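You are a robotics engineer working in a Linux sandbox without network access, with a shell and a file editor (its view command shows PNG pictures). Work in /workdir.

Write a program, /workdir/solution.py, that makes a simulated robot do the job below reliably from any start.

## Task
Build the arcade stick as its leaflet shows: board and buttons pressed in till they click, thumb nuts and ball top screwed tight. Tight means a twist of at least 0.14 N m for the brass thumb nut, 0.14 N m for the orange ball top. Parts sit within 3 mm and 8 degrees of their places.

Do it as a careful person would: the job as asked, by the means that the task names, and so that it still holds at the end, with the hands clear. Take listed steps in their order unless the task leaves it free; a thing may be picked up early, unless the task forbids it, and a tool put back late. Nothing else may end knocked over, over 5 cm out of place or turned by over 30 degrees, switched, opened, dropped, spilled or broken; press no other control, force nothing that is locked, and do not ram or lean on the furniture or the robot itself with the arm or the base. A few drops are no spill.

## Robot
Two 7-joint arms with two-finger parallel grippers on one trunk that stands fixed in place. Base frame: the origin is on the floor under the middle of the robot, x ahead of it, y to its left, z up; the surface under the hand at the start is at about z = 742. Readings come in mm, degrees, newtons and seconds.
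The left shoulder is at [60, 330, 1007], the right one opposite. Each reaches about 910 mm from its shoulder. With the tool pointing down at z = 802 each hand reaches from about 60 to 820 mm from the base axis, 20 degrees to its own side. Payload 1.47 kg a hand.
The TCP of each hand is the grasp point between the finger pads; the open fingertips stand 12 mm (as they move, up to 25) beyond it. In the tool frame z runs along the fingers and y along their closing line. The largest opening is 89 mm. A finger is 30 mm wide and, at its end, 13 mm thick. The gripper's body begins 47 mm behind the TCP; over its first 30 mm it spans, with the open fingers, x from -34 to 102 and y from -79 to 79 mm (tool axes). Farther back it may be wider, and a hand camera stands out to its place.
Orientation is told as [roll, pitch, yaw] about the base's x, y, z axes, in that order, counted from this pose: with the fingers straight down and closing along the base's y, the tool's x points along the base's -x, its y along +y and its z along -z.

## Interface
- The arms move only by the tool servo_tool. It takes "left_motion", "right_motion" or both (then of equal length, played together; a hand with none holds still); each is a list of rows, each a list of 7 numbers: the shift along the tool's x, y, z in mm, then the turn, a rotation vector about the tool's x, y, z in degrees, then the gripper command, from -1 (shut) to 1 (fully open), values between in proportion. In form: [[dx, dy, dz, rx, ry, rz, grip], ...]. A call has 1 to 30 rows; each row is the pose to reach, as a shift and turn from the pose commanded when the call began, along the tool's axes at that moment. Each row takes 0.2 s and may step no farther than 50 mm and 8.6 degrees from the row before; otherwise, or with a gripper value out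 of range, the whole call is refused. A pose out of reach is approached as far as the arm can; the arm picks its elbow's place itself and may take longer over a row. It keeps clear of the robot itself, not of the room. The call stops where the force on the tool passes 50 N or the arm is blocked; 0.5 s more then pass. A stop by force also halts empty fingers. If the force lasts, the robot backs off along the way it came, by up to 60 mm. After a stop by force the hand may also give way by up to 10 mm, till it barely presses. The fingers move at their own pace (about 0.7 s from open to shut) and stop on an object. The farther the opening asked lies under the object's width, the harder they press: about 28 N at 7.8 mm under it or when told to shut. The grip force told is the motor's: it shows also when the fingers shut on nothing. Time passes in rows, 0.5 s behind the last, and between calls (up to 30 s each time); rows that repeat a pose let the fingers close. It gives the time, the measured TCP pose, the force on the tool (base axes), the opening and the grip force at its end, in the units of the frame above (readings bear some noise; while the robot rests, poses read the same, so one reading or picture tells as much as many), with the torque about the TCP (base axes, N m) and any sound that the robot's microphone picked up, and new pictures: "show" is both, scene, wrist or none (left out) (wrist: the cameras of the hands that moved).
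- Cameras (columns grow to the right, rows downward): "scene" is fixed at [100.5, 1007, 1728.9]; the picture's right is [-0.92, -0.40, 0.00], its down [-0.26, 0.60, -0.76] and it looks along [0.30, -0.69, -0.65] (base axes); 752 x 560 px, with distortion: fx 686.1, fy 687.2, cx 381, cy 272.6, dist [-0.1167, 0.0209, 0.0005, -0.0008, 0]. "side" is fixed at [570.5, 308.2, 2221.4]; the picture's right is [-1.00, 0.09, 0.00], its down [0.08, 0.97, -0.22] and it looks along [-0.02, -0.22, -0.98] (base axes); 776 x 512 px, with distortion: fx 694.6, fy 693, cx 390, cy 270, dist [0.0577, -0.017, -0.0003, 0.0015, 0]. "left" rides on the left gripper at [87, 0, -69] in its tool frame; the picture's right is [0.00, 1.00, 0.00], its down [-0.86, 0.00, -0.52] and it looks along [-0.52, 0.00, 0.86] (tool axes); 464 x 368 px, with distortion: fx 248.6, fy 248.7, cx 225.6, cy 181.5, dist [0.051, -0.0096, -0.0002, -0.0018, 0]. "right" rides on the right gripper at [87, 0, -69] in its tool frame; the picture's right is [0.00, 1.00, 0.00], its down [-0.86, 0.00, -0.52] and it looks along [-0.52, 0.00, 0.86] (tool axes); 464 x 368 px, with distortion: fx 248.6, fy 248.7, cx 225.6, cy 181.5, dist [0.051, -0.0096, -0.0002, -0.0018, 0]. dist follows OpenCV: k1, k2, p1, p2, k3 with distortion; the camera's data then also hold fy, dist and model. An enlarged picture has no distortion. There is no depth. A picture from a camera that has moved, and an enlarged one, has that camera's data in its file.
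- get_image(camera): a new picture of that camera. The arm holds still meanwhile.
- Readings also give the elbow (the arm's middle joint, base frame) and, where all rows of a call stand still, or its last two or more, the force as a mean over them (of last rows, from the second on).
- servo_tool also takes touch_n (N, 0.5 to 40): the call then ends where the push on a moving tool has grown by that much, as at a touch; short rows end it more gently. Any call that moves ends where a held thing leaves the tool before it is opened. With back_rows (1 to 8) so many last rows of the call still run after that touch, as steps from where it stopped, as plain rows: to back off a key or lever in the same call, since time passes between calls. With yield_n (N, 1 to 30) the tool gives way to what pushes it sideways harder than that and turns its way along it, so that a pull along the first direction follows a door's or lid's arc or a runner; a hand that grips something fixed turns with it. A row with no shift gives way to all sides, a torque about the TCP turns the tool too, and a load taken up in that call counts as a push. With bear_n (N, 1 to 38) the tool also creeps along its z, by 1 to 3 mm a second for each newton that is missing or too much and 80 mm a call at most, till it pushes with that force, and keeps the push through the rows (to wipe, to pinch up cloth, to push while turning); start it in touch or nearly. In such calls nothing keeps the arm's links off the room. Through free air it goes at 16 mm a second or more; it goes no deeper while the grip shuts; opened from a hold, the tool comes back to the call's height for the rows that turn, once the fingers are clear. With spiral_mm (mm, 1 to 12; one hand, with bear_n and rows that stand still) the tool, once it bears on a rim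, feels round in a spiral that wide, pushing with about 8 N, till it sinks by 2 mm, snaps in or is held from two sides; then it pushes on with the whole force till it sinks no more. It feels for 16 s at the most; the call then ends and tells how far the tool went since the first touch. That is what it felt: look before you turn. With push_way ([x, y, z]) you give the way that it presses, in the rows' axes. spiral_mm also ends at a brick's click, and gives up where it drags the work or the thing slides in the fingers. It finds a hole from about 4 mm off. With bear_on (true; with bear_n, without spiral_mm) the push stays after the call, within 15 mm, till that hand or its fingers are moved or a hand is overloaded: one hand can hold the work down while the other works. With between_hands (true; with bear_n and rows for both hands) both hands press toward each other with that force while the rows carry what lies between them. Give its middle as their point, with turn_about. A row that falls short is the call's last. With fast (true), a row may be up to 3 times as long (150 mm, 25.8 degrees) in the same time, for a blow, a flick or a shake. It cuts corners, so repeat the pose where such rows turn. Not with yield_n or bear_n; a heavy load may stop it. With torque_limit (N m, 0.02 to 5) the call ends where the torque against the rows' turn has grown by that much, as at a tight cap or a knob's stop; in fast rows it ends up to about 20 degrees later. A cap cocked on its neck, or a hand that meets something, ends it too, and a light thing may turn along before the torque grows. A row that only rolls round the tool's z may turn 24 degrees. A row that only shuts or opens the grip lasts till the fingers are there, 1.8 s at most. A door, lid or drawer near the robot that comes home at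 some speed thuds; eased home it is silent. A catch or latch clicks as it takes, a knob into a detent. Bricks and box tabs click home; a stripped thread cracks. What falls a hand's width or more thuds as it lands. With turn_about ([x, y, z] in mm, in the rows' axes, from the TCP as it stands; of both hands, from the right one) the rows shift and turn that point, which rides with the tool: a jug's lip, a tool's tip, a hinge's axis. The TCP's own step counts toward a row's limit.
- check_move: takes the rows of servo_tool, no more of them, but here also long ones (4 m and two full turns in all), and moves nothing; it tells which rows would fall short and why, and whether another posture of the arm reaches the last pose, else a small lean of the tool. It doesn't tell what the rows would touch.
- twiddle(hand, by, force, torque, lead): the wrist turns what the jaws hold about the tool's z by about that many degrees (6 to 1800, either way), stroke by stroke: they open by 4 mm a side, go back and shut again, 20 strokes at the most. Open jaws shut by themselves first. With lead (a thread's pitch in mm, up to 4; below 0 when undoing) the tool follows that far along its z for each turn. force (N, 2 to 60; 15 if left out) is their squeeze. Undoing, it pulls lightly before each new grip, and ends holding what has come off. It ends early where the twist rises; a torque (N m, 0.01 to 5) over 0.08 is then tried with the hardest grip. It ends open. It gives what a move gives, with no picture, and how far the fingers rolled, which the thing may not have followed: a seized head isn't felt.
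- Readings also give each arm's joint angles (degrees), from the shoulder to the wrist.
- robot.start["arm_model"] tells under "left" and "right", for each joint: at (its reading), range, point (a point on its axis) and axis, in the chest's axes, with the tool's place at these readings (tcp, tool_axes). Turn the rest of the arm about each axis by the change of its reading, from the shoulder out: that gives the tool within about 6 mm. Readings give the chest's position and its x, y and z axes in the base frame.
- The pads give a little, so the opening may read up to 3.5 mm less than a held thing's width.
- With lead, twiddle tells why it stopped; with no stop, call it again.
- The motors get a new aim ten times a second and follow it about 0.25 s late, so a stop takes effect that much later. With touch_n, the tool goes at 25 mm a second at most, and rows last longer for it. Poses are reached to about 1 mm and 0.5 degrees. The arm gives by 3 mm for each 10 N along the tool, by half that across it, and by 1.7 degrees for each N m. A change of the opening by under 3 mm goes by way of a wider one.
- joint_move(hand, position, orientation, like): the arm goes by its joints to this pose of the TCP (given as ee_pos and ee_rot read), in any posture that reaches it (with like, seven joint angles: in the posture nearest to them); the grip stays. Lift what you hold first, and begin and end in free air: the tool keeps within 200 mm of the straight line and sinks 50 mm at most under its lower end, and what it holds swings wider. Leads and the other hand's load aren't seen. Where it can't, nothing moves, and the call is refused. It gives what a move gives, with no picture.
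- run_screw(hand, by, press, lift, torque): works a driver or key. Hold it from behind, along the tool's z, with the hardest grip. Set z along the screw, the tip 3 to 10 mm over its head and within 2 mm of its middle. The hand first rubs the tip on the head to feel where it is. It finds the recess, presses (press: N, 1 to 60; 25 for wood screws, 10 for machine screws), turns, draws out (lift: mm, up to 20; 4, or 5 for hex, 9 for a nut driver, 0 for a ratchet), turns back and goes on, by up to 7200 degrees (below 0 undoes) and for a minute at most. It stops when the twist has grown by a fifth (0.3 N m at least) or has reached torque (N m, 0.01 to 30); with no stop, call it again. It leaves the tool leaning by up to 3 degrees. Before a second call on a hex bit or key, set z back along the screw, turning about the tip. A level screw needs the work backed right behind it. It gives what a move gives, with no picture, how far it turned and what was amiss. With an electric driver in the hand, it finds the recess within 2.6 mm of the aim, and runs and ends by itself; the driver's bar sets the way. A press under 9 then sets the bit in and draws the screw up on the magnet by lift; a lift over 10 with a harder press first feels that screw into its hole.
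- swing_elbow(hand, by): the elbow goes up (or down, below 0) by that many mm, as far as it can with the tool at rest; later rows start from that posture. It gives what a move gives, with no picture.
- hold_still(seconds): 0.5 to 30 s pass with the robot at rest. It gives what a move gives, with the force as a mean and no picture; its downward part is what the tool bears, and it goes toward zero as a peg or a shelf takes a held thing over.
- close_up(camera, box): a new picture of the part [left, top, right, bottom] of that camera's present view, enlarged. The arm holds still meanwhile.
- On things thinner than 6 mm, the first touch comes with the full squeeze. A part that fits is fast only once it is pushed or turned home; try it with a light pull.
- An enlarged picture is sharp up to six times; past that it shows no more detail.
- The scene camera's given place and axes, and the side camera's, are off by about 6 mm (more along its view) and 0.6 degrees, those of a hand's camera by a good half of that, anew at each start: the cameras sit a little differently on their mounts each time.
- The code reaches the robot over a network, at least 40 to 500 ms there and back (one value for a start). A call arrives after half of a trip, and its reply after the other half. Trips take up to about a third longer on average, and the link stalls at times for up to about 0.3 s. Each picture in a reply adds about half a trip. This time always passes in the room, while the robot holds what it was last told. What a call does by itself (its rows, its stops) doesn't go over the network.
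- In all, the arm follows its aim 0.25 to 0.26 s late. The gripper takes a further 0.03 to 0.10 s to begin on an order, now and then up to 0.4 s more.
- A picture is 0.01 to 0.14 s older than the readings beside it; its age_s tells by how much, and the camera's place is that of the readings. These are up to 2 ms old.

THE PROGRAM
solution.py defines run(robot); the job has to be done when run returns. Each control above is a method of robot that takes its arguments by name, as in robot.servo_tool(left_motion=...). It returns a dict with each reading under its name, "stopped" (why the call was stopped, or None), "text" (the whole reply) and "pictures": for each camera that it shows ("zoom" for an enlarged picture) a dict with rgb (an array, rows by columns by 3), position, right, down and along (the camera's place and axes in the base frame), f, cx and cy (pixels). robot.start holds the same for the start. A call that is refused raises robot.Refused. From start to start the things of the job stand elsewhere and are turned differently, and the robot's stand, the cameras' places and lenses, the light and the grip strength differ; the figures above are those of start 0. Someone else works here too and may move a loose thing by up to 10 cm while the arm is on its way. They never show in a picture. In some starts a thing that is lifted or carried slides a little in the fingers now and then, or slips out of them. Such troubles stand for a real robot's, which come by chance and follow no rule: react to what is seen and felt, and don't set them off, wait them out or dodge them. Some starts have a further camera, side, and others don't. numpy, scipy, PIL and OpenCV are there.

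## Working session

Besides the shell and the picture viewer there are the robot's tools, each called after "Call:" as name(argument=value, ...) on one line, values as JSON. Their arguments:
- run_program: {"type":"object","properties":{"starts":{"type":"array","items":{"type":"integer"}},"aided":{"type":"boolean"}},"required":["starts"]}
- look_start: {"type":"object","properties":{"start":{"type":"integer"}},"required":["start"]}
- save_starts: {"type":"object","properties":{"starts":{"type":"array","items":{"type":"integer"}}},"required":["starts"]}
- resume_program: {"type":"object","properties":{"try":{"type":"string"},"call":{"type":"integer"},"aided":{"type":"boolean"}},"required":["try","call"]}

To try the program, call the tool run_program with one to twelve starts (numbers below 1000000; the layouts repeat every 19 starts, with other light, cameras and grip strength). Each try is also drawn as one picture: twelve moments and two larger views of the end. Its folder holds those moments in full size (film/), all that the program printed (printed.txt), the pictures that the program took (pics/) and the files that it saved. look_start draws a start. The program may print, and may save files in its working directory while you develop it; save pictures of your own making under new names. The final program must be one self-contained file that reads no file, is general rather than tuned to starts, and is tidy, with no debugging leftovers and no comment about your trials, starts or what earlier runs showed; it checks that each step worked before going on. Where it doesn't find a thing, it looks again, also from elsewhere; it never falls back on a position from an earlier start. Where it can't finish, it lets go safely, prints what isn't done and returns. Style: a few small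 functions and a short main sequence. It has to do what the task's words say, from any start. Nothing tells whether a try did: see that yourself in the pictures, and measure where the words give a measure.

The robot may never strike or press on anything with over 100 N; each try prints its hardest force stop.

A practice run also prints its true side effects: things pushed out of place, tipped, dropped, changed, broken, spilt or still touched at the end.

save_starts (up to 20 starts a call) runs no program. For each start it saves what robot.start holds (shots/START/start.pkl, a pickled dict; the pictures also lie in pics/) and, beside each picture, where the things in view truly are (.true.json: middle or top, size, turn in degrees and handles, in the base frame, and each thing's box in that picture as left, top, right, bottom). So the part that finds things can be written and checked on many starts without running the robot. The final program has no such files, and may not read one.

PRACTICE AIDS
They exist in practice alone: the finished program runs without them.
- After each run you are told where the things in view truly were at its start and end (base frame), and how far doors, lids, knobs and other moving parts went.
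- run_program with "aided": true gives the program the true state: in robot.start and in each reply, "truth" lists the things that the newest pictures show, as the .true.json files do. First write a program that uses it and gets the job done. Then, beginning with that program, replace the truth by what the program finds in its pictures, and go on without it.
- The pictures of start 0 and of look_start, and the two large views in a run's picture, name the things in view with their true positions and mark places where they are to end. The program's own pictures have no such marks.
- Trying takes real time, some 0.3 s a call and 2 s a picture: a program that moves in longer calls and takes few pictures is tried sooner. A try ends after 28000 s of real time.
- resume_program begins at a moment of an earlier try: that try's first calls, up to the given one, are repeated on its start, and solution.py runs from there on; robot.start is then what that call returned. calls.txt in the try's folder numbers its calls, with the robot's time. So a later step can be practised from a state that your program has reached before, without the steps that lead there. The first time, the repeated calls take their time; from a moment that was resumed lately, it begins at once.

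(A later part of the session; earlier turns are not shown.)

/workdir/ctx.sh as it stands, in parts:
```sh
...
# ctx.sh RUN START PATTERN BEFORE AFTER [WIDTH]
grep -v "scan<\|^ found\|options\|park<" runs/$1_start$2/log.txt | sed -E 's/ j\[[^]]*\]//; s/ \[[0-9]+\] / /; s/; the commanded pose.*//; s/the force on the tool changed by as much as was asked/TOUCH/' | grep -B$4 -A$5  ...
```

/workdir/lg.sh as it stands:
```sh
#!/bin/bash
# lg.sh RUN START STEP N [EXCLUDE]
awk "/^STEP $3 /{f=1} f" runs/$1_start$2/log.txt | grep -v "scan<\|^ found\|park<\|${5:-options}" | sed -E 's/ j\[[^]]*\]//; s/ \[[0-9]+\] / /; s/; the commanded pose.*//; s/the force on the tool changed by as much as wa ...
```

```bash
cd /workdir; python3 sm.py 023; ./lg.sh 023 4 0 75
```

```text
0 pre: 0l:R! 0l:! 0l:DR! 0l:!D 1b:!!! 1b:!!!! 1b:!!!! 1b:!!!! 1b:!!
1 pre: 0l:R<thud>! 0l:!!!!! 0l:!!!!! 0l:!!!!! 0l:!!!!! 1b:R<thud>! 1b:+ 2t:R<thud>! 2t:!!!!! 2t:
2 pre: 0l:R! 0l:R! 0l:![travel<go_to]![travel<go_to]!D 0l:D 1b:R! 1b:!!! 1b:!!! 1b:!!!D 1b:SRS
3 pre: 0l: 1t: 2t:R<thud>! 2t:[lower<take]DD 3t:!! 3t:[lower<take]DR! 3t: 4t:!! 4t:R! 4t:! 5t:!!!! 5t:R<thud>! 5t:!
4 pre: 0l:[settle<inser]SR[settle<inser]SR[settle<inser]SR[settle<inser]SR[settle<inser]SR[settle<inser]SR[settle<inser]SR!D 0l: 1t:[take<advan] 2t:! 2t:!R<thud>! 2t:![lower<take]<thud>[travel<go_to]! 2t:!!!!! 3t:!!!! 3t:R! 3t:
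6 pre: 0l:[travel<go_to]! 0l:! 0l:!DD 1t:<thud>[travel<go_to]! 1t:! 2t:R<thud>! 2t:!D 3t:!!!! 3t:R<thud>! 3t: 4t:!!!! 4t:[lower<take]D
7 pre: 0l: 1t: 2s:R! 2s:! 2s:![lower<take]D[lower<take]DS 3d:R! 3d:![lower<take][lower<touch][lower<take][lower<take][lower<touch][settle<take][lower<take][lower<take][lower<touch]! 3d:[lower<take][lower<touch]! 3d:[lower<take][lower<touch][lower<take][lower<touch][lower<take]!
8 pre: 0l:! 0l:!S 1t:SR 2s:R<thud>! 2s:![lower<take][lower<take][lower<touch][lower<take][lower<take][lower<touch][lower<take][lower<take][lower<touch][lower<take][lower<take][lower<touch][lower<take]! 2s:[lower<take][lower<touch]! 2s:[lower<take]D[lower<take][travel<go_to]![travel<go_to]!D 3d:R<thud>! 3d:![lower<take][lower<touch][lower<take][lower<touch][lower<take]
9 pre: 0l:S 1t: 2s:R! 2s:D 3d:R! 3d:R! 3d:! 4b:R! 4b:!DD(1070)(364T)(2T)!
10 pre: 0l: 1t: 2t:R<thud>! 2t:[lower<take]D 3t:!! 3t:R! 3t:[lower<take]DD 4t:!!!! 4t:! 4t:![lower<take]R<thud>! 4t:DS 5t:!!!! 5t:
11 pre: 0l:S 1t: 2r:R<thud>! 2r:![lower<take]D! 2r:D*[lower<touch] 3y:R! 3y:![lower<take][lower<take][lower<touch]D*[lower<touch] 4b:R! 4b:*[lower<touch] 5w:R<thud>! 5w:[lower<take][lower<take][lower<touch]
STEP 0 lever unit [-80.  -4.   7.] t185 cpu 55
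    t220 r travel [594.5, -37.8, 935.1] [-0.3, 0.0, -75.1] F[-0.3, 0.5, 0.6] o89.0 
    t222 r travel [626.5, -37.0, 934.4] [0.3, -0.2, -74.9] F[-0.2, -0.2, 0.0] o89.0 
    t227 r travel [528.6, -100.4, 933.6] [0.2, -0.2, 165.1] F[-0.5, -0.3, -0.4] o89.0 
    t229 r travel [670.7, -108.3, 936.7] [-0.2, 0.3, 150.0] F[0.1, 1.2, 0.6] o89.0 
  k005_id_lever q 0.76 [635.25, -82.2, 742.0] yaw 68.3 tilt 0.0 moved [1.25, -0.2, 0.0]
    t234 r travel [636.7, -82.7, 831.1] [-0.2, -0.2, 158.4] F[0.0, -0.8, 0.1] o89.0 
    t235 r work_fingers<take<advance [636.7, -82.8, 831.2] [-0.2, -0.2, 158.4] F[0.8, 0.4, 0.3] o69.7 
  k006_take_lever q 0.81 [634.64, -82.23, 742.0] yaw 68.1 tilt 0.0 moved [-0.61, -0.03, 0.0]
    t237 r settle<take<advance [633.5, -82.3, 824.0] [0.3, -0.2, 158.4] F[0.3, 0.1, 0.7] o69.7 
    t238 r settle<take<advance [634.5, -81.5, 822.6] [-0.2, 0.4, 157.9] F[0.0, 0.4, 0.0] o69.7 
    t241 r lower<take<advance [634.4, -81.8, 789.5] [-0.2, 0.4, 157.9] F[0.5, 0.9, -0.3] o69.7 
    t243 r work_fingers<take<advance [634.6, -82.0, 789.5] [-0.2, 0.4, 157.9] F[-0.5, -0.1, 0.5] o55.8 
    t245 r take<advance [634.4, -81.8, 819.1] [-0.2, 0.4, 157.9] F[0.1, 0.0, -1.7] o55.8 
  k007_check_grasp_lever q 0.75 [634.88, -81.85, 771.6] yaw 158.1 tilt 0.0 moved [0.45, 0.18, 0.0]
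      free q 0.84 [635.02, -81.86, 771.76] yaw 158.1 tilt 0.2 moved [0.58, 0.17, 0.16]
    t250 r travel [467.2, -151.6, 892.3] [-0.5, 0.5, -94.0] F[0.0, 0.1, -0.5] o55.8 
    t253 r travel [466.6, -151.3, 822.5] [0.0, 0.4, -93.7] F[-0.6, 0.5, -0.9] o8.9 
  k008_check_grasp_lever q 0.32 [458.91, -146.75, 775.0] yaw -93.7 tilt 0.2 moved [-7.75, 4.09, 0.0] in case [-83.4, -11.6, 33.0]
      free q 0.47 [465.77, -150.04, 773.59] yaw -95.1 tilt 2.7 moved [-0.89, 0.8, -1.41]
    t254 r settle<insert<insert [466.4, -151.2, 822.5] [0.1, 0.3, -93.6] F[-0.2, 1.0, 0.1] o8.9 stopped in row 1 (right hand): TOUCH
    t255 r lower<feel_in [466.3, -151.7, 822.3] [0.1, 0.2, -93.6] F[-0.2, -0.5, -0.1] o8.9 stopped in row 2 (right hand): TOUCH
    t257 r lower<feel_in [466.4, -151.4, 822.3] [0.0, 0.2, -93.6] F[-1.4, 0.0, 1.2] o8.9 stopped in row 3 (right hand): TOUCH
    t264 r bear<feel_in<insert<insert [463.6, -151.8, 823.1] [1.4, 0.7, -94.0] F[-0.4, -0.2, -0.2] o8.9 the right tool went since the first touch: [-2.7, -0.5, 0.7] | sto
    t266 r insert<insert<advance [463.1, -151.5, 836.9] [1.4, 0.7, -94.0] F[0.6, -0.2, -2.2] o8.9 
  k009_check_grasp_lever q 0.46 [471.05, -150.86, 787.99] yaw -95.1 tilt 1.5 moved [7.57, -0.8, -0.0] in case [-80.1, 0.7, 46.0]
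      free q 0.54 [465.11, -148.16, 794.62] yaw -96.7 tilt 7.8 moved [1.63, 1.9, 6.63]
    t268 r settle<insert<insert [462.8, -151.1, 823.0] [2.5, 1.6, -93.1] F[0.5, -0.9, 1.8] o8.9 stopped in row 4 (right hand): TOUCH
    t269 r lower<feel_in [462.8, -151.0, 823.0] [2.6, 1.5, -93.2] F[0.6, -2.3, 1.1] o8.9 stopped in row 2 (right hand): TOUCH
    t271 r lower<feel_in [463.5, -151.0, 822.4] [2.3, 1.5, -93.2] F[0.2, -1.6, 2.8] o9.2 stopped in row 4 (right hand): TOUCH
    t288 r bear<feel_in<insert<insert [465.0, -153.2, 821.4] [0.8, 2.0, -93.4] F[1.6, 8.6, 6.2] o9.2 the right tool went since the first touch: [1.5, -2.2, -1.2]
    t290 r insert<insert<advance [463.6, -158.3, 831.5] [0.9, 1.4, -93.6] F[1.8, 1.5, -2.4] o8.9 
  k010_check_grasp_lever q 0.33 [476.27, -156.88, 782.55] yaw -96.9 tilt 1.4 moved [5.11, 0.1, -0.0] in case [-74.5, 6.3, 40.5]
      free q 0.37 [477.28, -159.52, 777.01] yaw -94.3 tilt 1.1 moved [6.12, -2.55, -5.54]
    t292 r settle<insert<insert [461.6, -156.3, 826.3] [2.6, 1.7, -92.2] F[3.1, 2.5, -1.3] o8.9 stopped in row 2 (right hand): TOUCH
    t293 r lower<feel_in [463.1, -156.1, 824.1] [2.0, 1.9, -92.2] F[0.7, 1.7, -0.5] o8.9 stopped in row 4 (right hand): TOUCH
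    t295 r lower<feel_in [463.6, -154.3, 822.3] [1.7, 1.9, -92.1] F[0.1, 2.0, 0.9] o8.9 stopped in row 4 (right hand): TOUCH
    t312 r bear<feel_in<insert<insert [464.3, -153.5, 819.8] [1.2, 1.0, -90.2] F[2.1, 1.1, 9.4] o8.9 the right tool went since the first touch: [0.5, 0.8, -2.4]
    t313 r insert<insert<advance [462.6, -154.3, 829.7] [1.6, 1.0, -90.1] F[4.3, 0.7, -2.9] o9.2 
  k011_check_grasp_lever q 0.48 [466.45, -152.78, 780.89] yaw -95.0 tilt 1.1 moved [-9.31, -0.33, 0.0] in case [-77.9, -3.7, 38.9]
      free q 0.54 [463.82, -149.7, 787.98] yaw -96.9 tilt 6.7 moved [-11.94, 2.75, 7.09]
    t315 r settle<insert<insert [463.7, -153.5, 820.3] [1.8, 1.3, -89.3] F[0.5, -0.6, 1.4] o8.6 stopped in row 3 (right hand): TOUCH
    t316 r lower<feel_in [463.7, -153.0, 820.3] [1.8, 1.3, -89.3] F[-0.5, -0.8, 0.7] o8.6 stopped in row 2 (right hand): TOUCH
    t318 r lower<feel_in [464.2, -153.2, 820.0] [1.5, 1.4, -89.3] F[0.0, 0.2, 0.1] o8.6 stopped in row 4 (right hand): TOUCH
    t335 r bear<feel_in<insert<insert [465.4, -154.8, 818.4] [0.7, 2.0, -89.0] F[1.0, 5.3, 5.1] o8.6 the right tool went since the first touch: [1.2, -1.7, -1.3]
    t337 r insert<insert<advance [464.4, -159.3, 830.4] [1.0, 1.4, -89.5] F[-0.3, 0.1, -1.1] o8.6 
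  k012_check_grasp_lever q 0.34 [474.87, -157.53, 781.56] yaw -95.0 tilt 1.4 moved [7.14, -0.13, -0.0] in case [-73.7, 5.0, 39.6]
      free q 0.42 [464.1, -152.69, 786.73] yaw -97.3 tilt 7.3 moved [-3.62, 4.71, 5.17]
    t339 r settle<insert<insert [463.7, -158.1, 825.3] [1.6, 1.9, -89.2] F[1.3, -1.3, -0.1] o8.6 stopped in row 2 (right hand): TOUCH
    t340 r lower<feel_in [463.3, -158.2, 824.8] [1.7, 1.8, -88.6] F[0.5, -0.9, -1.6] o8.6 stopped in row 3 (right hand): TOUCH
    t342 r lower<feel_in [464.7, -154.6, 818.9] [1.3, 1.7, -88.4] F[-0.5, 1.1, 0.9] o8.6 stopped in row 6 (right hand): TOUCH
    t359 r bear<feel_in<insert<insert [465.1, -155.1, 817.8] [1.4, 2.0, -90.5] F[0.8, 2.7, 7.1] o8.9 the right tool went since the first touch: [-0.2, -0.9, -0.4]
    t360 r insert<insert<advance [463.2, -156.4, 828.7] [1.5, 1.9, -90.0] F[0.6, -0.1, -1.0] o9.0 
  k013_check_grasp_lever q 0.36 [473.42, -154.39, 779.97] yaw -95.0 tilt 0.8 moved [-0.68, -0.09, -0.0] in case [-76.8, 3.3, 38.0]
      free q 0.41 [472.62, -154.49, 780.14] yaw -96.2 tilt 2.8 moved [-1.49, -0.19, 0.17]
    t362 r settle<insert<insert [462.5, -155.9, 827.0] [2.3, 1.8, -89.3] F[1.2, 0.3, -1.5] o9.0 stopped in row 2 (right hand): TOUCH
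    t364 r lower<feel_in [462.6, -156.4, 820.2] [2.3, 1.7, -89.1] F[3.9, -1.2, -0.7] o9.0 stopped in row 5 (right hand): TOUCH
    t366 r lower<feel_in [463.4, -154.4, 818.2] [2.0, 1.7, -88.9] F[-0.2, 0.2, 0.8] o9.0 stopped in row 4 (right hand): TOUCH
    t383 r bear<feel_in<insert<insert [466.0, -154.0, 816.8] [0.9, 1.6, -92.7] F[-3.5, 1.2, 6.4] o9.3 the right tool went since the first touch: [2.0, 0.5, -1.1]
    t384 r insert<insert<advance [466.6, -155.0, 829.9] [1.5, 1.9, -92.1] F[0.0, -0.7, -1.2] o8.8 
  k014_check_grasp_lever q 0.38 [475.42, -153.32, 781.17] yaw -96.7 tilt 0.8 moved [-1.47, 0.05, -0.0] in case [-78.0, 5.3, 39.2]
      free q 0.48 [481.08, -154.95, 779.48] yaw -93.8 tilt 4.3 moved [4.19, -1.58, -1.69]
    t387 r settle<insert<insert [462.4, -154.0, 818.4] [3.0, 1.5, -89.7] F[0.9, -0.2, 0.0] o8.8 stopped in row 3 (right hand): TOUCH
    t388 r lower<feel_in [462.6, -153.8, 818.3] [3.0, 1.5, -89.7] F[0.8, -0.3, -0.1] o8.8 stopped in row 3 (right hand): TOUCH
    t389 r lower<feel_in [462.4, -153.8, 818.3] [3.1, 1.4, -89.7] F[-0.3, -1.3, -0.1] o8.8 stopped in row 4 (right hand): TOUCH
    t406 r bear<feel_in<insert<insert [465.9, -155.5, 817.0] [1.3, 2.0, -89.0] F[-3.8, 3.6, 4.4] o9.3 the right tool went since the first touch: [3.1, -1.7, -1.1]
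    t408 r insert<insert<advance [468.5, -159.2, 830.0] [2.3, 1.9, -89.6] F[0.4, 1.0, -1.6] o8.8 
SETBACK the lever unit doesn't go in
    t412 r travel [611.2, -100.4, 810.2] [0.1, 2.0, -90.0] F[-1.0, 0.0, 2.8] o8.8 
    t414 r lower<set_down<empty_hand [610.9, -101.1, 810.2] [-0.1, 2.1, -90.1] F[0.3, 0.3, -0.2] o8.8 stopped in row 3 (right hand): TOUCH
    t415 r work_fingers<let_go<release<set_do [610.6, -102.3, 810.1] [-0.1, 2.0, -90.1] F[-0.1, -0.2, 1.3] o19.3 
    t416 r let_go<release<set_down [610.9, -101.4, 835.2] [-0.1, 2.0, -90.0] F[0.5, 0.4, 0.0] o19.3 
STEP 0 lever unit [-80.  -4.   7.] t511 cpu 110
    t547 r travel [511.3, -120.2, 961.3] [0.1, 0.3, -97.1] F[0.2, 0.0, -0.2] o88.5 
    t549 r travel [611.6, -56.2, 954.0] [0.0, -0.1, -75.0] F[-0.9, -0.7, -0.6] o88.5 
```

```bash
cd /workdir && f(){ grep -E "^STEP|^ found $3|^  k[0-9]+_id|SETBACK|DROP" runs/023_start$1/log.txt | cut -c1-230 | sed -n "$2"; }; echo 0; f 0 '18,60p' board; echo 1; f 1 '3,32p' lever
```

```text
0
STEP 0 lever unit [-80.  -4.   7.] t776 [1595] cpu 252
  k019_id_lever q 0.17 [583.55, -58.12, 768.97] yaw 139.5 tilt 45.9 moved [-32.99, -22.7, 26.97]
SETBACK the lever unit isn't where it was expected
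  k020_id_lever q 0.60 [565.08, -36.53, 769.26] yaw -128.0 tilt 89.6 moved [-1.01, 0.25, -0.64]
  k023_id_lever q 0.71 [556.72, -49.33, 742.0] yaw -106.9 tilt 0.0 moved [-3.31, -9.38, -5.67]
  k027_id_case q 0.67 [375.01, -162.76, 742.0] yaw -89.8 tilt 0.0 moved [0.24, 0.06, 0.0]
  k028_id_lever q 0.65 [371.12, -83.01, 750.0] yaw -89.7 tilt 0.0 moved [0.61, -0.17, 1.0] in case [-79.8, -3.6, 8.0]
STEP 1 board [40.   8.  13.5] t982 [1894] cpu 287
  k029_id_board q 0.00 [559.94, 71.71, 750.0] yaw -67.8 tilt 0.0 moved [-8.06, 9.71, -12.0]
SETBACK the board isn't where it was expected
  k030_id_board q 0.27 [306.87, 320.41, 742.0] yaw -18.4 tilt 0.0 moved [-23.13, -1.59, -8.0]
SETBACK the board isn't where it was expected
SETBACK no board is in sight
 found board [([326, 326, 742], 0, 0.45), ([634, -278, 750], 0, 0.3), ([306, 306, 750], 0, 0.27), ([554, -182, 762], 0, 0.3), ([298, 334, 750], 0, 0.22)]
STEP 1 board [40.   8.  13.5] t1136 [2166] cpu 351
  k032_id_board q 0.26 [309.79, 311.89, 746.11] yaw -17.7 tilt 0.0 moved [3.79, 5.89, -3.89]
SETBACK the board isn't where it was expected
  k033_id_board q 0.30 [312.75, 317.95, 745.74] yaw -18.6 tilt 0.0 moved [14.75, -16.05, -4.26]
SETBACK the board isn't where it was expected
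  k034_id_board q 0.20 [638.17, -271.22, 750.0] yaw 19.3 tilt 0.0 moved [4.17, 6.78, 0.0]
SETBACK the board isn't where it was expected
SETBACK no board is in sight
 found board [([324, 322, 742], 0, 0.46), ([622, -276, 762], 0, 0.33), ([560, -192, 750], 0, 0.32), ([298, 310, 750], 0, 0.24), ([312, 348, 742], 0, 0.23)]
STEP 1 board [40.   8.  13.5] t1347 [2559] cpu 427
  k036_id_board q 0.32 [321.53, 325.46, 742.0] yaw 71.0 tilt 0.0 moved [9.53, -22.54, 0.0]
SETBACK the board isn't where it was expected
  k037_id_board q 0.15 [563.32, -200.57, 742.0] yaw -51.8 tilt 0.0 moved [3.32, -8.57, -8.0]
SETBACK the board isn't where it was expected
  k038_id_board q 0.35 [307.88, 319.47, 745.29] yaw -19.4 tilt 0.0 moved [-16.12, -2.53, 3.29]
SETBACK the board isn't where it was expected
SETBACK no board is in sight
 found board [([330, 322, 750], 0, 0.49), ([622, -278, 762], 0, 0.34), ([304, 310, 742], 0, 0.31), ([562, -190, 750], 0, 0.3), ([312, 344, 742], 0, 0.28)]
STEP 1 board [40.   8.  13.5] t1550 [2891] cpu 501
  k040_id_board q 0.30 [329.49, 320.95, 750.0] yaw -106.7 tilt 0.0 moved [25.49, 10.95, 8.0]
SETBACK the board isn't where it was expected
  k041_id_board q 0.32 [306.13, 332.17, 746.51] yaw -108.1 tilt 0.0 moved [-23.87, 10.17, -3.49]
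SETBACK the board isn't where it was expected
  k042_id_board q 0.31 [319.9, 320.85, 745.7] yaw 71.5 tilt 0.0 moved [7.9, -23.15, 3.7]
SETBACK the board isn't where it was expected
SETBACK no board is in sight
 found board [([330, 322, 750], 0, 0.44), ([302, 316, 742], 0, 0.31), ([634, -278, 750], 0, 0.31), ([554, -176, 750], 0, 0.29), ([318, 348, 750], 0, 0.24)]
STEP 1 board [40.   8.  13.5] t1759 [3293] cpu 583
  k044_id_board q 0.18 [553.65, -172.75, 750.0] yaw 105.1 tilt 0.0 moved [-0.35, 3.25, 0.0]
1
STEP 0 lever unit [-80.  -4.   7.] t192 [447] cpu 54
  k005_id_lever q 0.67 [483.44, -36.53, 742.0] yaw 5.6 tilt 0.0 moved [1.44, -0.53, 0.0]
DROP lever unit [452.72, -68.24, 886.1] yaw -175.1 tilt 22.9
SETBACK the lever unit has slipped out
 found lever unit [([538, -86, 750], 0, 0.38), ([528, -89, 778], 90, 0.34), ([544, -81, 778], 90, 0.26), ([536, -74, 770], 90, 0.25), ([541, -98, 770], 90, 0.24)]
STEP 0 lever unit [-80.  -4.   7.] t371 [735] cpu 108
  k009_id_lever q 0.10 [454.4, -1.76, 770.12] yaw 8.4 tilt 49.6 moved [-29.04, 34.77, 28.12]
SETBACK the lever unit isn't where it was expected
  k010_id_lever q 0.19 [534.56, -84.74, 752.47] yaw 14.0 tilt 0.0 moved [-3.44, 1.26, 2.47]
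SETBACK the lever unit isn't where it was expected
  k011_id_lever q 0.28 [526.49, -88.11, 776.51] yaw 105.1 tilt 90.2 moved [-1.91, 0.51, -1.39]
SETBACK the lever unit isn't where it was expected
  k012_id_lever q 0.16 [529.09, -87.27, 750.74] yaw 105.0 tilt 21.0 moved [-15.27, -6.2, -27.16]
SETBACK the lever unit isn't where it was expected
SETBACK no lever unit is in sight
 found lever unit [([528, -87, 778], 90, 0.35), ([540, -86, 750], 0, 0.36), ([545, -83, 778], 90, 0.28), ([547, -92, 770], 90, 0.24), ([536, -74, 770], 90, 0.22)]
STEP 0 lever unit [-80.  -4.   7.] t593 [1145] cpu 201
  k014_id_lever q 0.13 [500.26, -76.16, 771.4] yaw -97.4 tilt 46.1 moved [16.83, -39.63, 29.4]
SETBACK the lever unit isn't where it was expected
  k015_id_lever q 0.18 [533.39, -74.62, 751.26] yaw -75.5 tilt 18.6 moved [-13.47, 17.59, -18.64]
SETBACK the lever unit isn't where it was expected
  k016_id_lever q 0.29 [530.63, -89.14, 756.15] yaw 103.9 tilt 15.2 moved [-5.85, -14.73, -13.75]
SETBACK the lever unit isn't where it was expected
  k017_id_lever q 0.32 [508.74, -93.16, 772.48] yaw 103.4 tilt 90.1 moved [-31.26, -7.16, 22.48]
SETBACK the lever unit isn't where it was expected
SETBACK no lever unit is in sight
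 found lever unit [([528, -89, 778], 90, 0.34), ([530, -88, 742], 0, 0.34), ([542, -87, 778], 90, 0.28), ([534, -72, 770], 90, 0.24), ([545, -98, 770], 90, 0.23)]
STEP 0 lever unit [-80.  -4.   7.] t808 [1591] cpu 312
  k019_id_lever q 0.17 [506.17, -9.69, 763.32] yaw -1.0 tilt 21.7 moved [22.74, 26.84, 21.32]
SETBACK the lever unit isn't where it was expected
```

```bash
cd /workdir && cat sheet.py; python3 sheet.py 1860 0.66 runs/023_start0/k029*.jpg runs/023_start0/k030*.jpg runs/023_start1/k011*.jpg runs/023_start1/k016*.jpg runs/023_start1/k017*.jpg $(ls runs/023_start1/k*id_top*.jpg | tail -6) $(ls runs/023_start2/k*id_board*.jpg | head -4); grep -E "id_top|DROP top|found top" runs/023_start1/log.txt | tail -12 | cut -c1-200;  grep -E "id_board|DROP bo|found bo" runs/023_start2/log.txt | cut -c1-200
```

```text
import sys,cv2,numpy as np,os
# sheet.py WIDTH SCALE files... : packs pictures in rows, with names
W,sc=int(sys.argv[1]),float(sys.argv[2]); rows=[[]]
for f in sys.argv[3:]:
    im=cv2.imread(f); im=cv2.resize(im,None,fx=sc,fy=sc,interpolation=cv2.INTER_AREA)[:,:W].copy()
    t=f.split('start')[-1][:-4]; cv2.putText(im,t,(2,12),0,0.45,(0,0,0),3); cv2.putText(im,t,(2,12),0,0.45,(255,255,255),1)
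    if sum(i.shape[1] for i in rows[-1])+im.shape[1]>W: rows.append([])
    rows[-1].append(im)
out=[]
for r in rows:
    h=max(i.shape[0] for i in r); r=np.hstack([np.pad(i,((0,h-i.shape[0]),(0,0),(0,0))) for i in r]); out.append(np.pad(r,((0,2),(0,W-r.shape[1]),(0,0))))
cv2.imwrite('/workdir/v/a.png',np.vstack(out))
 found top panel [([306, 108, 762], 0, 0.7), ([304, 136, 762], 0, 0.36), ([308, 74, 762], 0, 0.27), ([330, 92, 792], 0, 0.22), ([302, 164, 762], 0, 0.18)]
 found top panel [([306, 108, 762], 0, 0.67), ([304, 136, 762], 0, 0.35), ([308, 74, 762], 0, 0.27), ([330, 92, 792], 0, 0.24), ([302, 166, 762], 0, 0.2)]
 found top panel [([306, 108, 762], 0, 0.64), ([304, 136, 762], 0, 0.33), ([306, 74, 762], 0, 0.25), ([330, 92, 792], 0, 0.2), ([302, 168, 762], 0, 0.18)]
 found top panel [([304, 108, 762], 0, 0.69), ([304, 136, 762], 0, 0.36), ([308, 76, 762], 0, 0.27), ([330, 96, 792], 0, 0.23), ([302, 166, 762], 0, 0.19)]
  k038_id_top q 0.88 [305.24, 108.4, 762.0] yaw -85.3 tilt 0.0 moved [1.24, 0.4, 0.0]
DROP top panel [314.27, 48.21, 889.83] yaw -87.1 tilt 6.5
 found top panel [([306, 54, 792], 0, 0.31), ([282, 38, 762], 0, 0.25), ([282, 74, 762], 0, 0.25), ([308, 26, 792], 0, 0.22), ([308, 86, 792], 0, 0.21)]
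  k042_id_top q 0.05 [304.63, 110.58, 762.0] yaw -84.9 tilt 0.0 moved [-0.61, 2.18, -0.0]
  k043_id_top q 0.26 [307.15, 54.08, 792.0] yaw -88.2 tilt 0.0 moved [1.15, 0.08, 0.0]
  k044_id_top q 0.25 [281.35, 48.22, 759.93] yaw -89.6 tilt 0.0 moved [-0.65, 10.22, -2.07]
  k045_id_top q 0.23 [284.57, 72.78, 762.0] yaw -88.0 tilt 0.0 moved [2.57, -1.22, 0.0]
 found top panel [([308, 52, 792], 0, 0.33), ([280, 48, 762], 0, 0.27), ([308, 24, 792], 0, 0.23), ([308, 82, 792], 0, 0.23), ([280, 76, 762], 0, 0.22)]
 found board [([566, 62, 762], 0, 0.63), ([324, 344, 750], 0, 0.42), ([336, 370, 750], 0, 0.38), ([410, -394, 750], 0, 0.31), ([508, -94, 762], 0, 0.29)]
 found board [([568, 62, 762], 0, 0.47), ([324, 346, 750], 0, 0.47), ([336, 372, 742], 0, 0.37), ([412, -396, 750], 0, 0.32), ([510, -98, 762], 0, 0.27)]
 found board [([568, 62, 762], 0, 0.66), ([322, 346, 750], 0, 0.45), ([338, 370, 750], 0, 0.35), ([412, -396, 750], 0, 0.31), ([526, -102, 762], 0, 0.27)]
 found board [([566, 62, 762], 0, 0.63), ([322, 344, 750], 0, 0.42), ([336, 370, 750], 0, 0.38), ([508, -98, 762], 0, 0.3), ([414, -398, 750], 0, 0.31)]
  k026_id_board q 0.69 [566.86, 62.35, 762.0] yaw -89.7 tilt 0.0 moved [0.86, 0.35, 0.0]
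DROP board [563.77, 60.71, 828.29] yaw -88.8 tilt 11.2
 found board [([524, 58, 762], 0, 0.52), ([510, -94, 762], 0, 0.26), ([322, 352, 742], 0, 0.21), ([544, 38, 750], 0, 0.17), ([512, 84, 750], 0, 0.16)]
  k030_id_board q 0.00 [560.66, 48.59, 762.0] yaw -88.1 tilt 0.0 moved [-6.21, -13.77, -0.0]
  k031_id_board q 0.41 [523.9, 59.45, 754.18] yaw 93.7 tilt 0.0 moved [-0.1, 1.45, -7.82]
 found board [([524, 58, 762], 0, 0.63), ([510, -100, 762], 0, 0.26), ([542, 36, 742], 0, 0.22), ([512, 86, 750], 0, 0.19), ([512, 32, 762], 0, 0.17)]
  k033_id_board q 0.00 [561.93, 52.05, 753.52] yaw 94.2 tilt 11.7 moved [-4.93, -10.3, -8.48]
  k034_id_board q 0.37 [523.78, 59.82, 753.68] yaw 93.6 tilt 0.0 moved [-0.22, 1.82, -8.32]
 found board [([528, 60, 750], 0, 0.61), ([508, -94, 762], 0, 0.28), ([516, 34, 750], 0, 0.22), ([510, 82, 750], 0, 0.2), ([534, -106, 742], 0, 0.2)]
  k036_id_board q 0.00 [563.45, 62.96, 769.76] yaw 92.6 tilt 11.0 moved [-3.42, 0.61, 7.76]
  k037_id_board q 0.42 [524.64, 57.78, 754.47] yaw -86.1 tilt 11.2 moved [8.64, 23.78, 4.47]
  k038_id_board q 0.47 [524.31, 57.92, 756.87] yaw -86.3 tilt 0.0 moved [-3.69, -2.08, 6.87]
 found board [([562, -40, 750], 0, 0.55), ([512, -100, 762], 0, 0.27), ([322, 350, 742], 0, 0.22), ([538, -56, 742], 0, 0.16), ([590, -38, 750], 0, 0.15)]
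  k043_id_board q 0.54 [562.87, -38.84, 750.0] yaw -179.4 tilt 0.0 moved [2.9, -0.38, 1.12]
```

View /workdir/v/a.png

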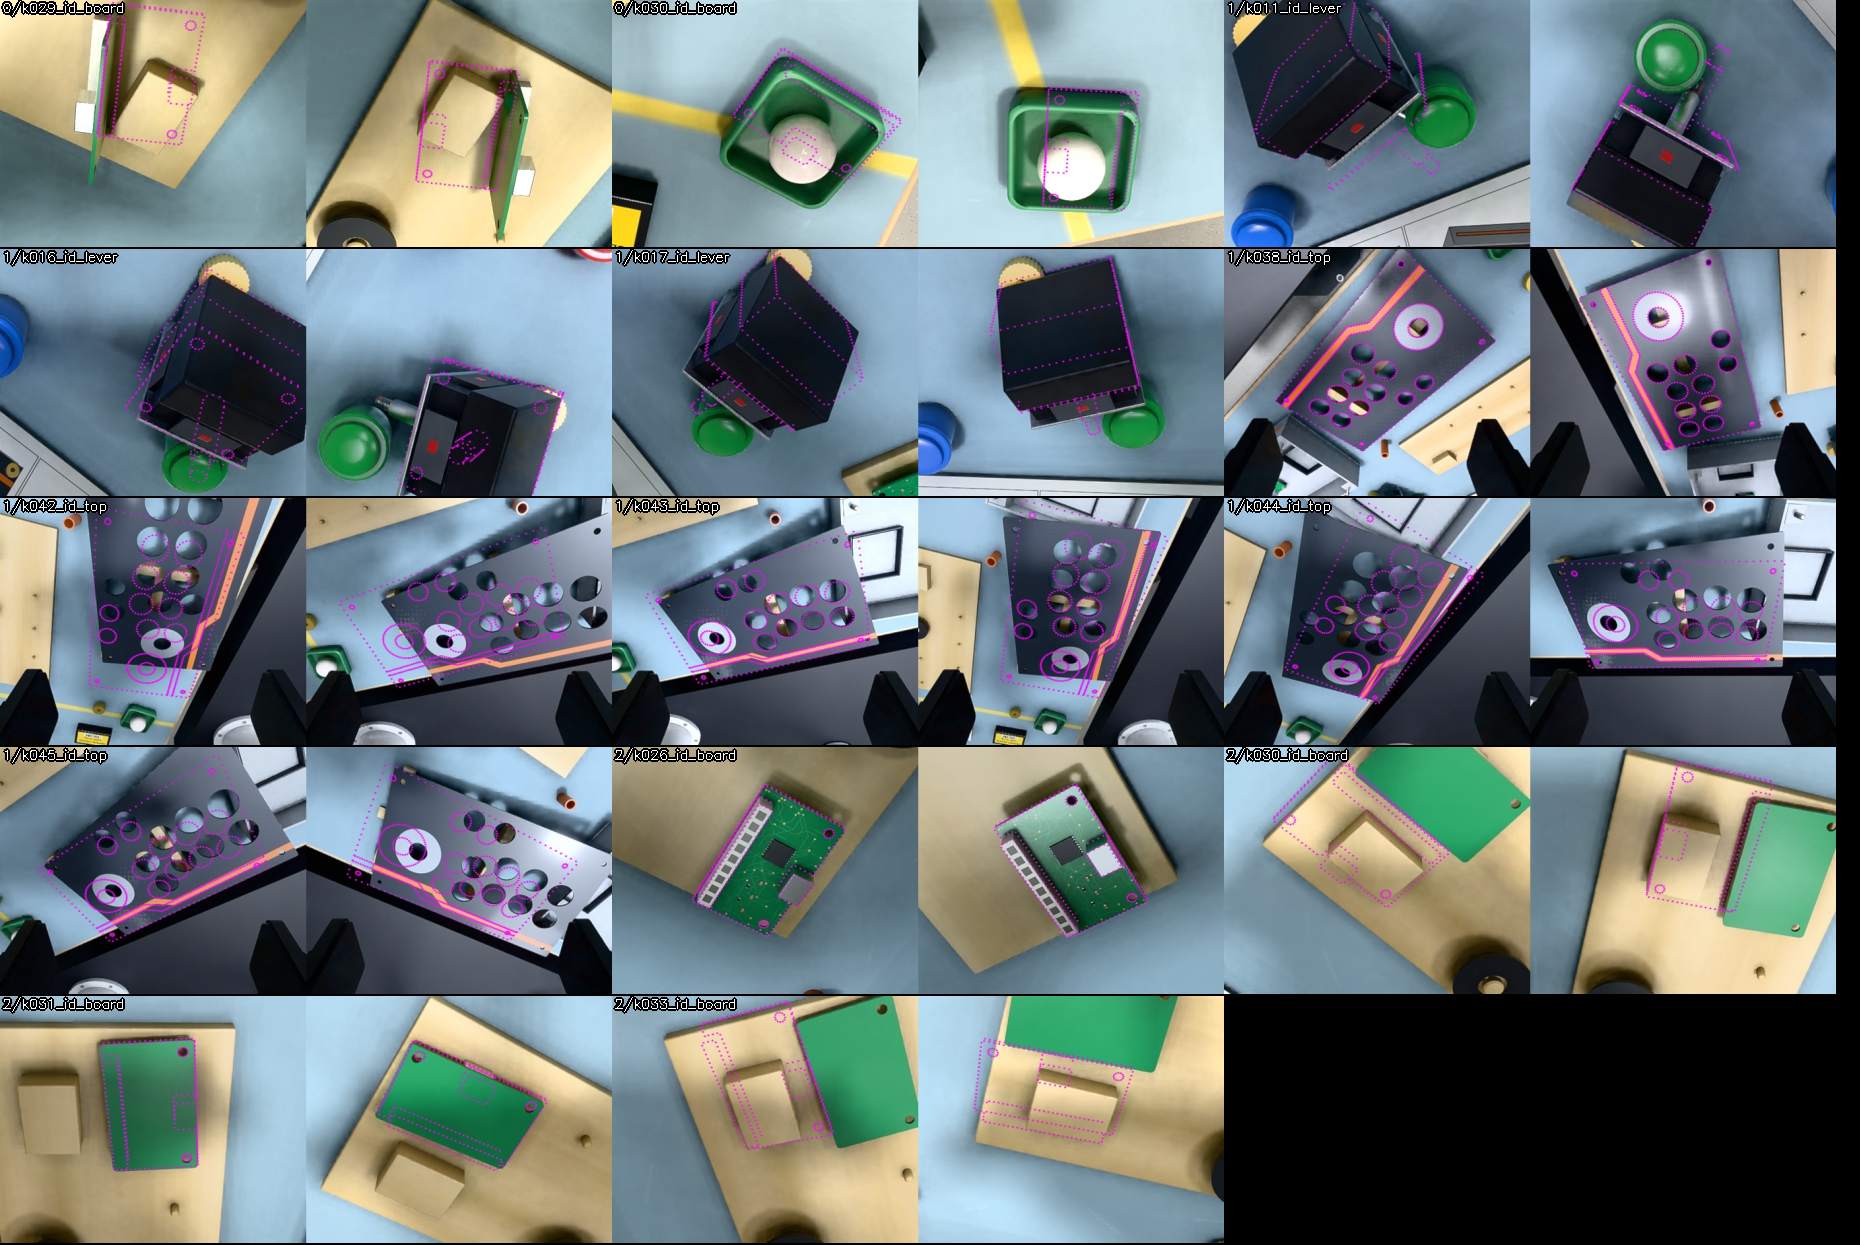

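```bash
cd /workdir && g(){ awk "/$2/{f=1} f" runs/023_start$1/log.txt | grep -v "scan<\|^ found\|park<\|travel<go_to_best<inspect" | sed -E 's/ j\[[^]]*\]//; s/ \[[0-9]+\] / /; s/; the commanded pose.*//; s/the force on the tool changed by as much as was asked/TOUCH/; s/<go_to_best//; s/<mount//g; s/<advance//g' | grep -v "options inspect" | cut -c1-165 | sed -n "$3"; }; g 7 'DROP dust' 1,62p; python3 sheet.py 1860 0.66 $(ls runs/023_start7/k*_dust.jpg | sed -n 5,16p) $(ls runs/023_start8/k*_sleeve.jpg | sed -n 5,14p)
```

```text
DROP dust washer [559.34, 179.62, 883.92] yaw 179.0 tilt 13.7
    t883 l work_fingers<insert [562.4, 176.8, 899.7] [-7.4, -8.5, -178.3] F[0.3, -0.3, -0.1] o47.5 
    t884 l work_fingers<insert [562.4, 176.8, 899.8] [-7.4, -8.5, -178.3] F[0.5, -0.6, -0.5] o0.2 
   options insert [(0, 'l', -87, 20), (0, 'l', -72, 20), (0, 'l', -57, 20), (0, 'l', -42, 20)]
    t890 l travel [361.8, -49.8, 892.2] [0.0, -20.4, 47.8] F[-0.1, -0.7, -0.4] o0.2 
    t891 l travel [363.1, -49.5, 855.6] [-0.3, -19.9, 48.0] F[-0.4, 0.7, 4.2] o0.2 
  k041_follow_case_top q 0.75 [375.21, -125.3, 792.0] yaw -87.1 tilt 0.0 moved [-0.1, -0.05, -0.0] in case [0.0, -0.1, 50.0]
SETBACK the dust washer has slipped out
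STEP 3 dust washer [-80.6  -4.6  53. ] t984 cpu 260
    t1026 l travel [560.0, 162.2, 904.1] [0.1, -0.1, 60.4] F[0.2, 0.3, 1.1] o88.9 
    t1031 l travel [596.8, 164.4, 902.7] [0.2, 0.3, 119.7] F[-0.8, -0.5, 0.1] o88.9 
  k043_id_dust q 0.00 [587.58, 173.87, 781.0] yaw 90.3 tilt 68.9 moved [12.63, -24.4, 19.0]
SETBACK the dust washer isn't where it was expected
    t1042 l travel [574.8, 129.6, 891.6] [-0.2, 0.0, 105.3] F[0.4, -0.5, -0.5] o88.9 
    t1046 l travel [534.5, 134.7, 891.3] [-0.1, -0.3, 45.0] F[-0.1, 0.3, -0.3] o88.9 
  k044_id_dust q 0.81 [558.13, 165.11, 750.0] yaw -0.0 tilt 0.0 moved [-1.87, -0.89, 0.0]
   options advance [(21, 'l', 105, 0, True), (21, 'l', 105, 0, True), (21, 'r', 105, 0, True), (21, 'r', 105, 0, True)]
    t1054 l travel [557.7, 162.5, 817.7] [0.2, -0.1, 104.7] F[-0.2, -0.1, -0.4] o88.9 
    t1056 l work_fingers<take [557.7, 162.6, 817.8] [0.2, -0.1, 104.7] F[-0.4, 0.4, -0.1] o51.5 
  k045_take_dust q 0.76 [558.26, 165.12, 750.0] yaw -0.0 tilt 0.0 moved [0.13, 0.01, 0.0]
    t1058 l settle<take [557.4, 166.7, 785.6] [0.1, 0.0, 105.2] F[-0.8, 0.3, -0.6] o51.5 
    t1059 l settle<take [558.1, 166.1, 785.9] [0.1, 0.0, 104.7] F[-0.2, -0.2, 0.6] o51.5 
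    t1061 l lower<take [558.7, 165.6, 773.0] [0.1, 0.0, 104.7] F[0.1, -0.7, 0.0] o51.5 
    t1062 l work_fingers<take [560.2, 165.3, 776.2] [-0.3, 0.2, 104.7] F[0.3, -0.3, 6.4] o0.2 
    t1064 l work_fingers<let_go<take [560.5, 165.3, 777.2] [-0.2, 0.1, 104.7] F[1.4, -0.3, 1.4] o9.7 
    t1066 l let_go<take [558.7, 165.7, 797.3] [-0.1, 0.1, 104.7] F[-0.3, -0.6, 0.2] o10.1 
    t1069 l travel [551.8, 126.1, 891.7] [0.1, 0.1, 75.3] F[0.3, -0.8, -0.3] o88.5 
    t1073 l travel [588.8, 138.2, 891.3] [0.0, 0.2, 134.7] F[-0.4, 0.2, 0.1] o88.5 
  k046_id_dust q 0.82 [557.75, 165.26, 750.0] yaw -0.1 tilt 0.0 moved [-0.38, 0.15, -0.0]
   options advance [(101, 'l', 105, 0, True), (101, 'l', 105, 0, True), (101, 'r', 105, 0, True), (101, 'r', 105, 0, True)]
    t1081 l travel [530.0, 164.0, 892.0] [-0.3, 0.2, -97.0] F[0.2, -0.1, -0.5] o88.5 
    t1083 l travel [558.0, 165.5, 816.8] [0.0, 0.1, -90.6] F[-0.3, -0.6, 0.0] o88.5 
    t1084 l work_fingers<take [558.0, 165.4, 817.0] [0.0, 0.1, -90.6] F[-0.3, -0.5, 0.2] o51.6 
  k047_take_dust q 0.79 [557.62, 165.02, 750.0] yaw -0.1 tilt 0.0 moved [-0.13, -0.23, 0.0]
    t1087 l settle<take [557.4, 165.0, 787.1] [-0.1, 0.1, -90.1] F[0.0, 0.8, -0.8] o51.6 
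    t1089 l lower<take [557.9, 164.9, 772.6] [0.0, 0.1, -90.1] F[0.4, -0.1, 0.9] o51.6 stopped in row 7 (left hand): TOUCH
    t1090 l take [558.0, 164.9, 772.6] [0.0, 0.1, -90.1] F[0.3, 0.0, 1.0] o51.6 
    t1092 l work_fingers<take [558.9, 164.3, 776.4] [0.2, -0.1, -90.1] F[-0.2, -0.2, 6.7] o0.2 
    t1093 l work_fingers<let_go<take [559.1, 164.2, 777.1] [0.2, 0.0, -90.1] F[-0.9, 0.8, 1.8] o10.1 
    t1095 l let_go<take [558.4, 164.3, 797.9] [0.0, 0.0, -90.0] F[0.0, -0.7, 0.1] o10.1 
   options touch [(0, 'l', 0, 30), (0, 'l', -150, 30), (0, 'l', -135, 30), (0, 'l', -120, 30)]
    t1100 l travel [557.9, 165.9, 815.1] [-0.1, 29.7, -150.3] F[0.6, -0.2, -1.2] o0.0 
    t1102 l settle<touch<drag [559.3, 165.9, 790.5] [0.0, 30.2, -149.8] F[0.4, -0.1, -0.7] o0.0 
    t1103 l lower<touch<drag [558.8, 165.3, 780.5] [0.1, 30.2, -149.8] F[-0.3, 0.1, 0.5] o0.0 stopped in row 6 (left hand): TOUCH
    t1106 l drag [565.7, 193.6, 782.2] [0.1, 30.2, -149.8] F[-2.1, -2.7, 3.4] o0.0 
    t1108 l drag [565.3, 194.1, 805.9] [0.1, 30.2, -149.8] F[-0.2, -0.1, 0.5] o0.0 
    t1113 l travel [530.5, 147.3, 892.1] [-0.4, 1.5, 96.6] F[0.9, -0.1, 0.0] o88.9 
    t1115 l travel [566.6, 145.3, 891.4] [-0.1, -0.2, 90.1] F[0.2, -0.5, 0.4] o88.9 
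    t1119 l travel [599.5, 169.9, 891.9] [0.0, 0.1, 150.0] F[0.8, -0.6, 0.3] o88.9 
  k048_id_dust q 0.78 [567.33, 188.1, 750.0] yaw -0.1 tilt 0.0 moved [4.14, 2.55, 0.0]
   options advance [(19, 'l', 150, 0, True), (19, 'l', 150, 0, True), (19, 'r', 150, 0, True), (19, 'r', 150, 0, True)]
    t1126 l travel [560.8, 192.4, 815.7] [0.0, 0.0, 149.9] F[-0.9, 0.1, -0.4] o88.9 
    t1127 l work_fingers<take [561.0, 192.6, 815.8] [0.0, 0.1, 150.0] F[0.3, -0.8, 0.4] o52.1 
  k049_take_dust q 0.91 [567.66, 188.22, 750.0] yaw -0.1 tilt 0.0 moved [0.33, 0.12, 0.0]
    t1129 l settle<take [560.0, 191.6, 788.2] [-0.2, 0.1, 150.0] F[-1.6, 0.4, 3.5] o52.1 
    t1131 l lower<take [559.8, 191.5, 788.3] [-0.2, 0.1, 150.0] F[-1.3, 0.3, 2.8] o52.1 stopped in row 3 (left hand): TOUCH
    t1136 l travel [542.6, 157.5, 892.9] [0.1, 0.1, 44.9] F[0.3, 0.1, -0.5] o88.7 
    t1137 l travel [541.5, 156.6, 890.4] [0.1, 0.2, 44.9] F[-0.1, 0.1, -0.3] o88.7 
    t1142 l travel [530.0, 192.4, 892.0] [0.1, 0.2, 180.0] F[1.1, -0.7, -0.2] o88.7 
    t1144 l travel [607.9, 191.2, 890.7] [-0.1, -0.1, 179.8] F[0.4, -0.5, -0.4] o88.7 
  k050_id_dust q 0.80 [567.29, 188.21, 750.0] yaw -0.1 tilt 0.0 moved [-0.04, 0.11, -0.0]
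   options advance [(44, 'l', 45, 0, True), (44, 'l', 45, 0, True), (44, 'r', 45, 0, True), (44, 'r', 45, 0, True)]
```

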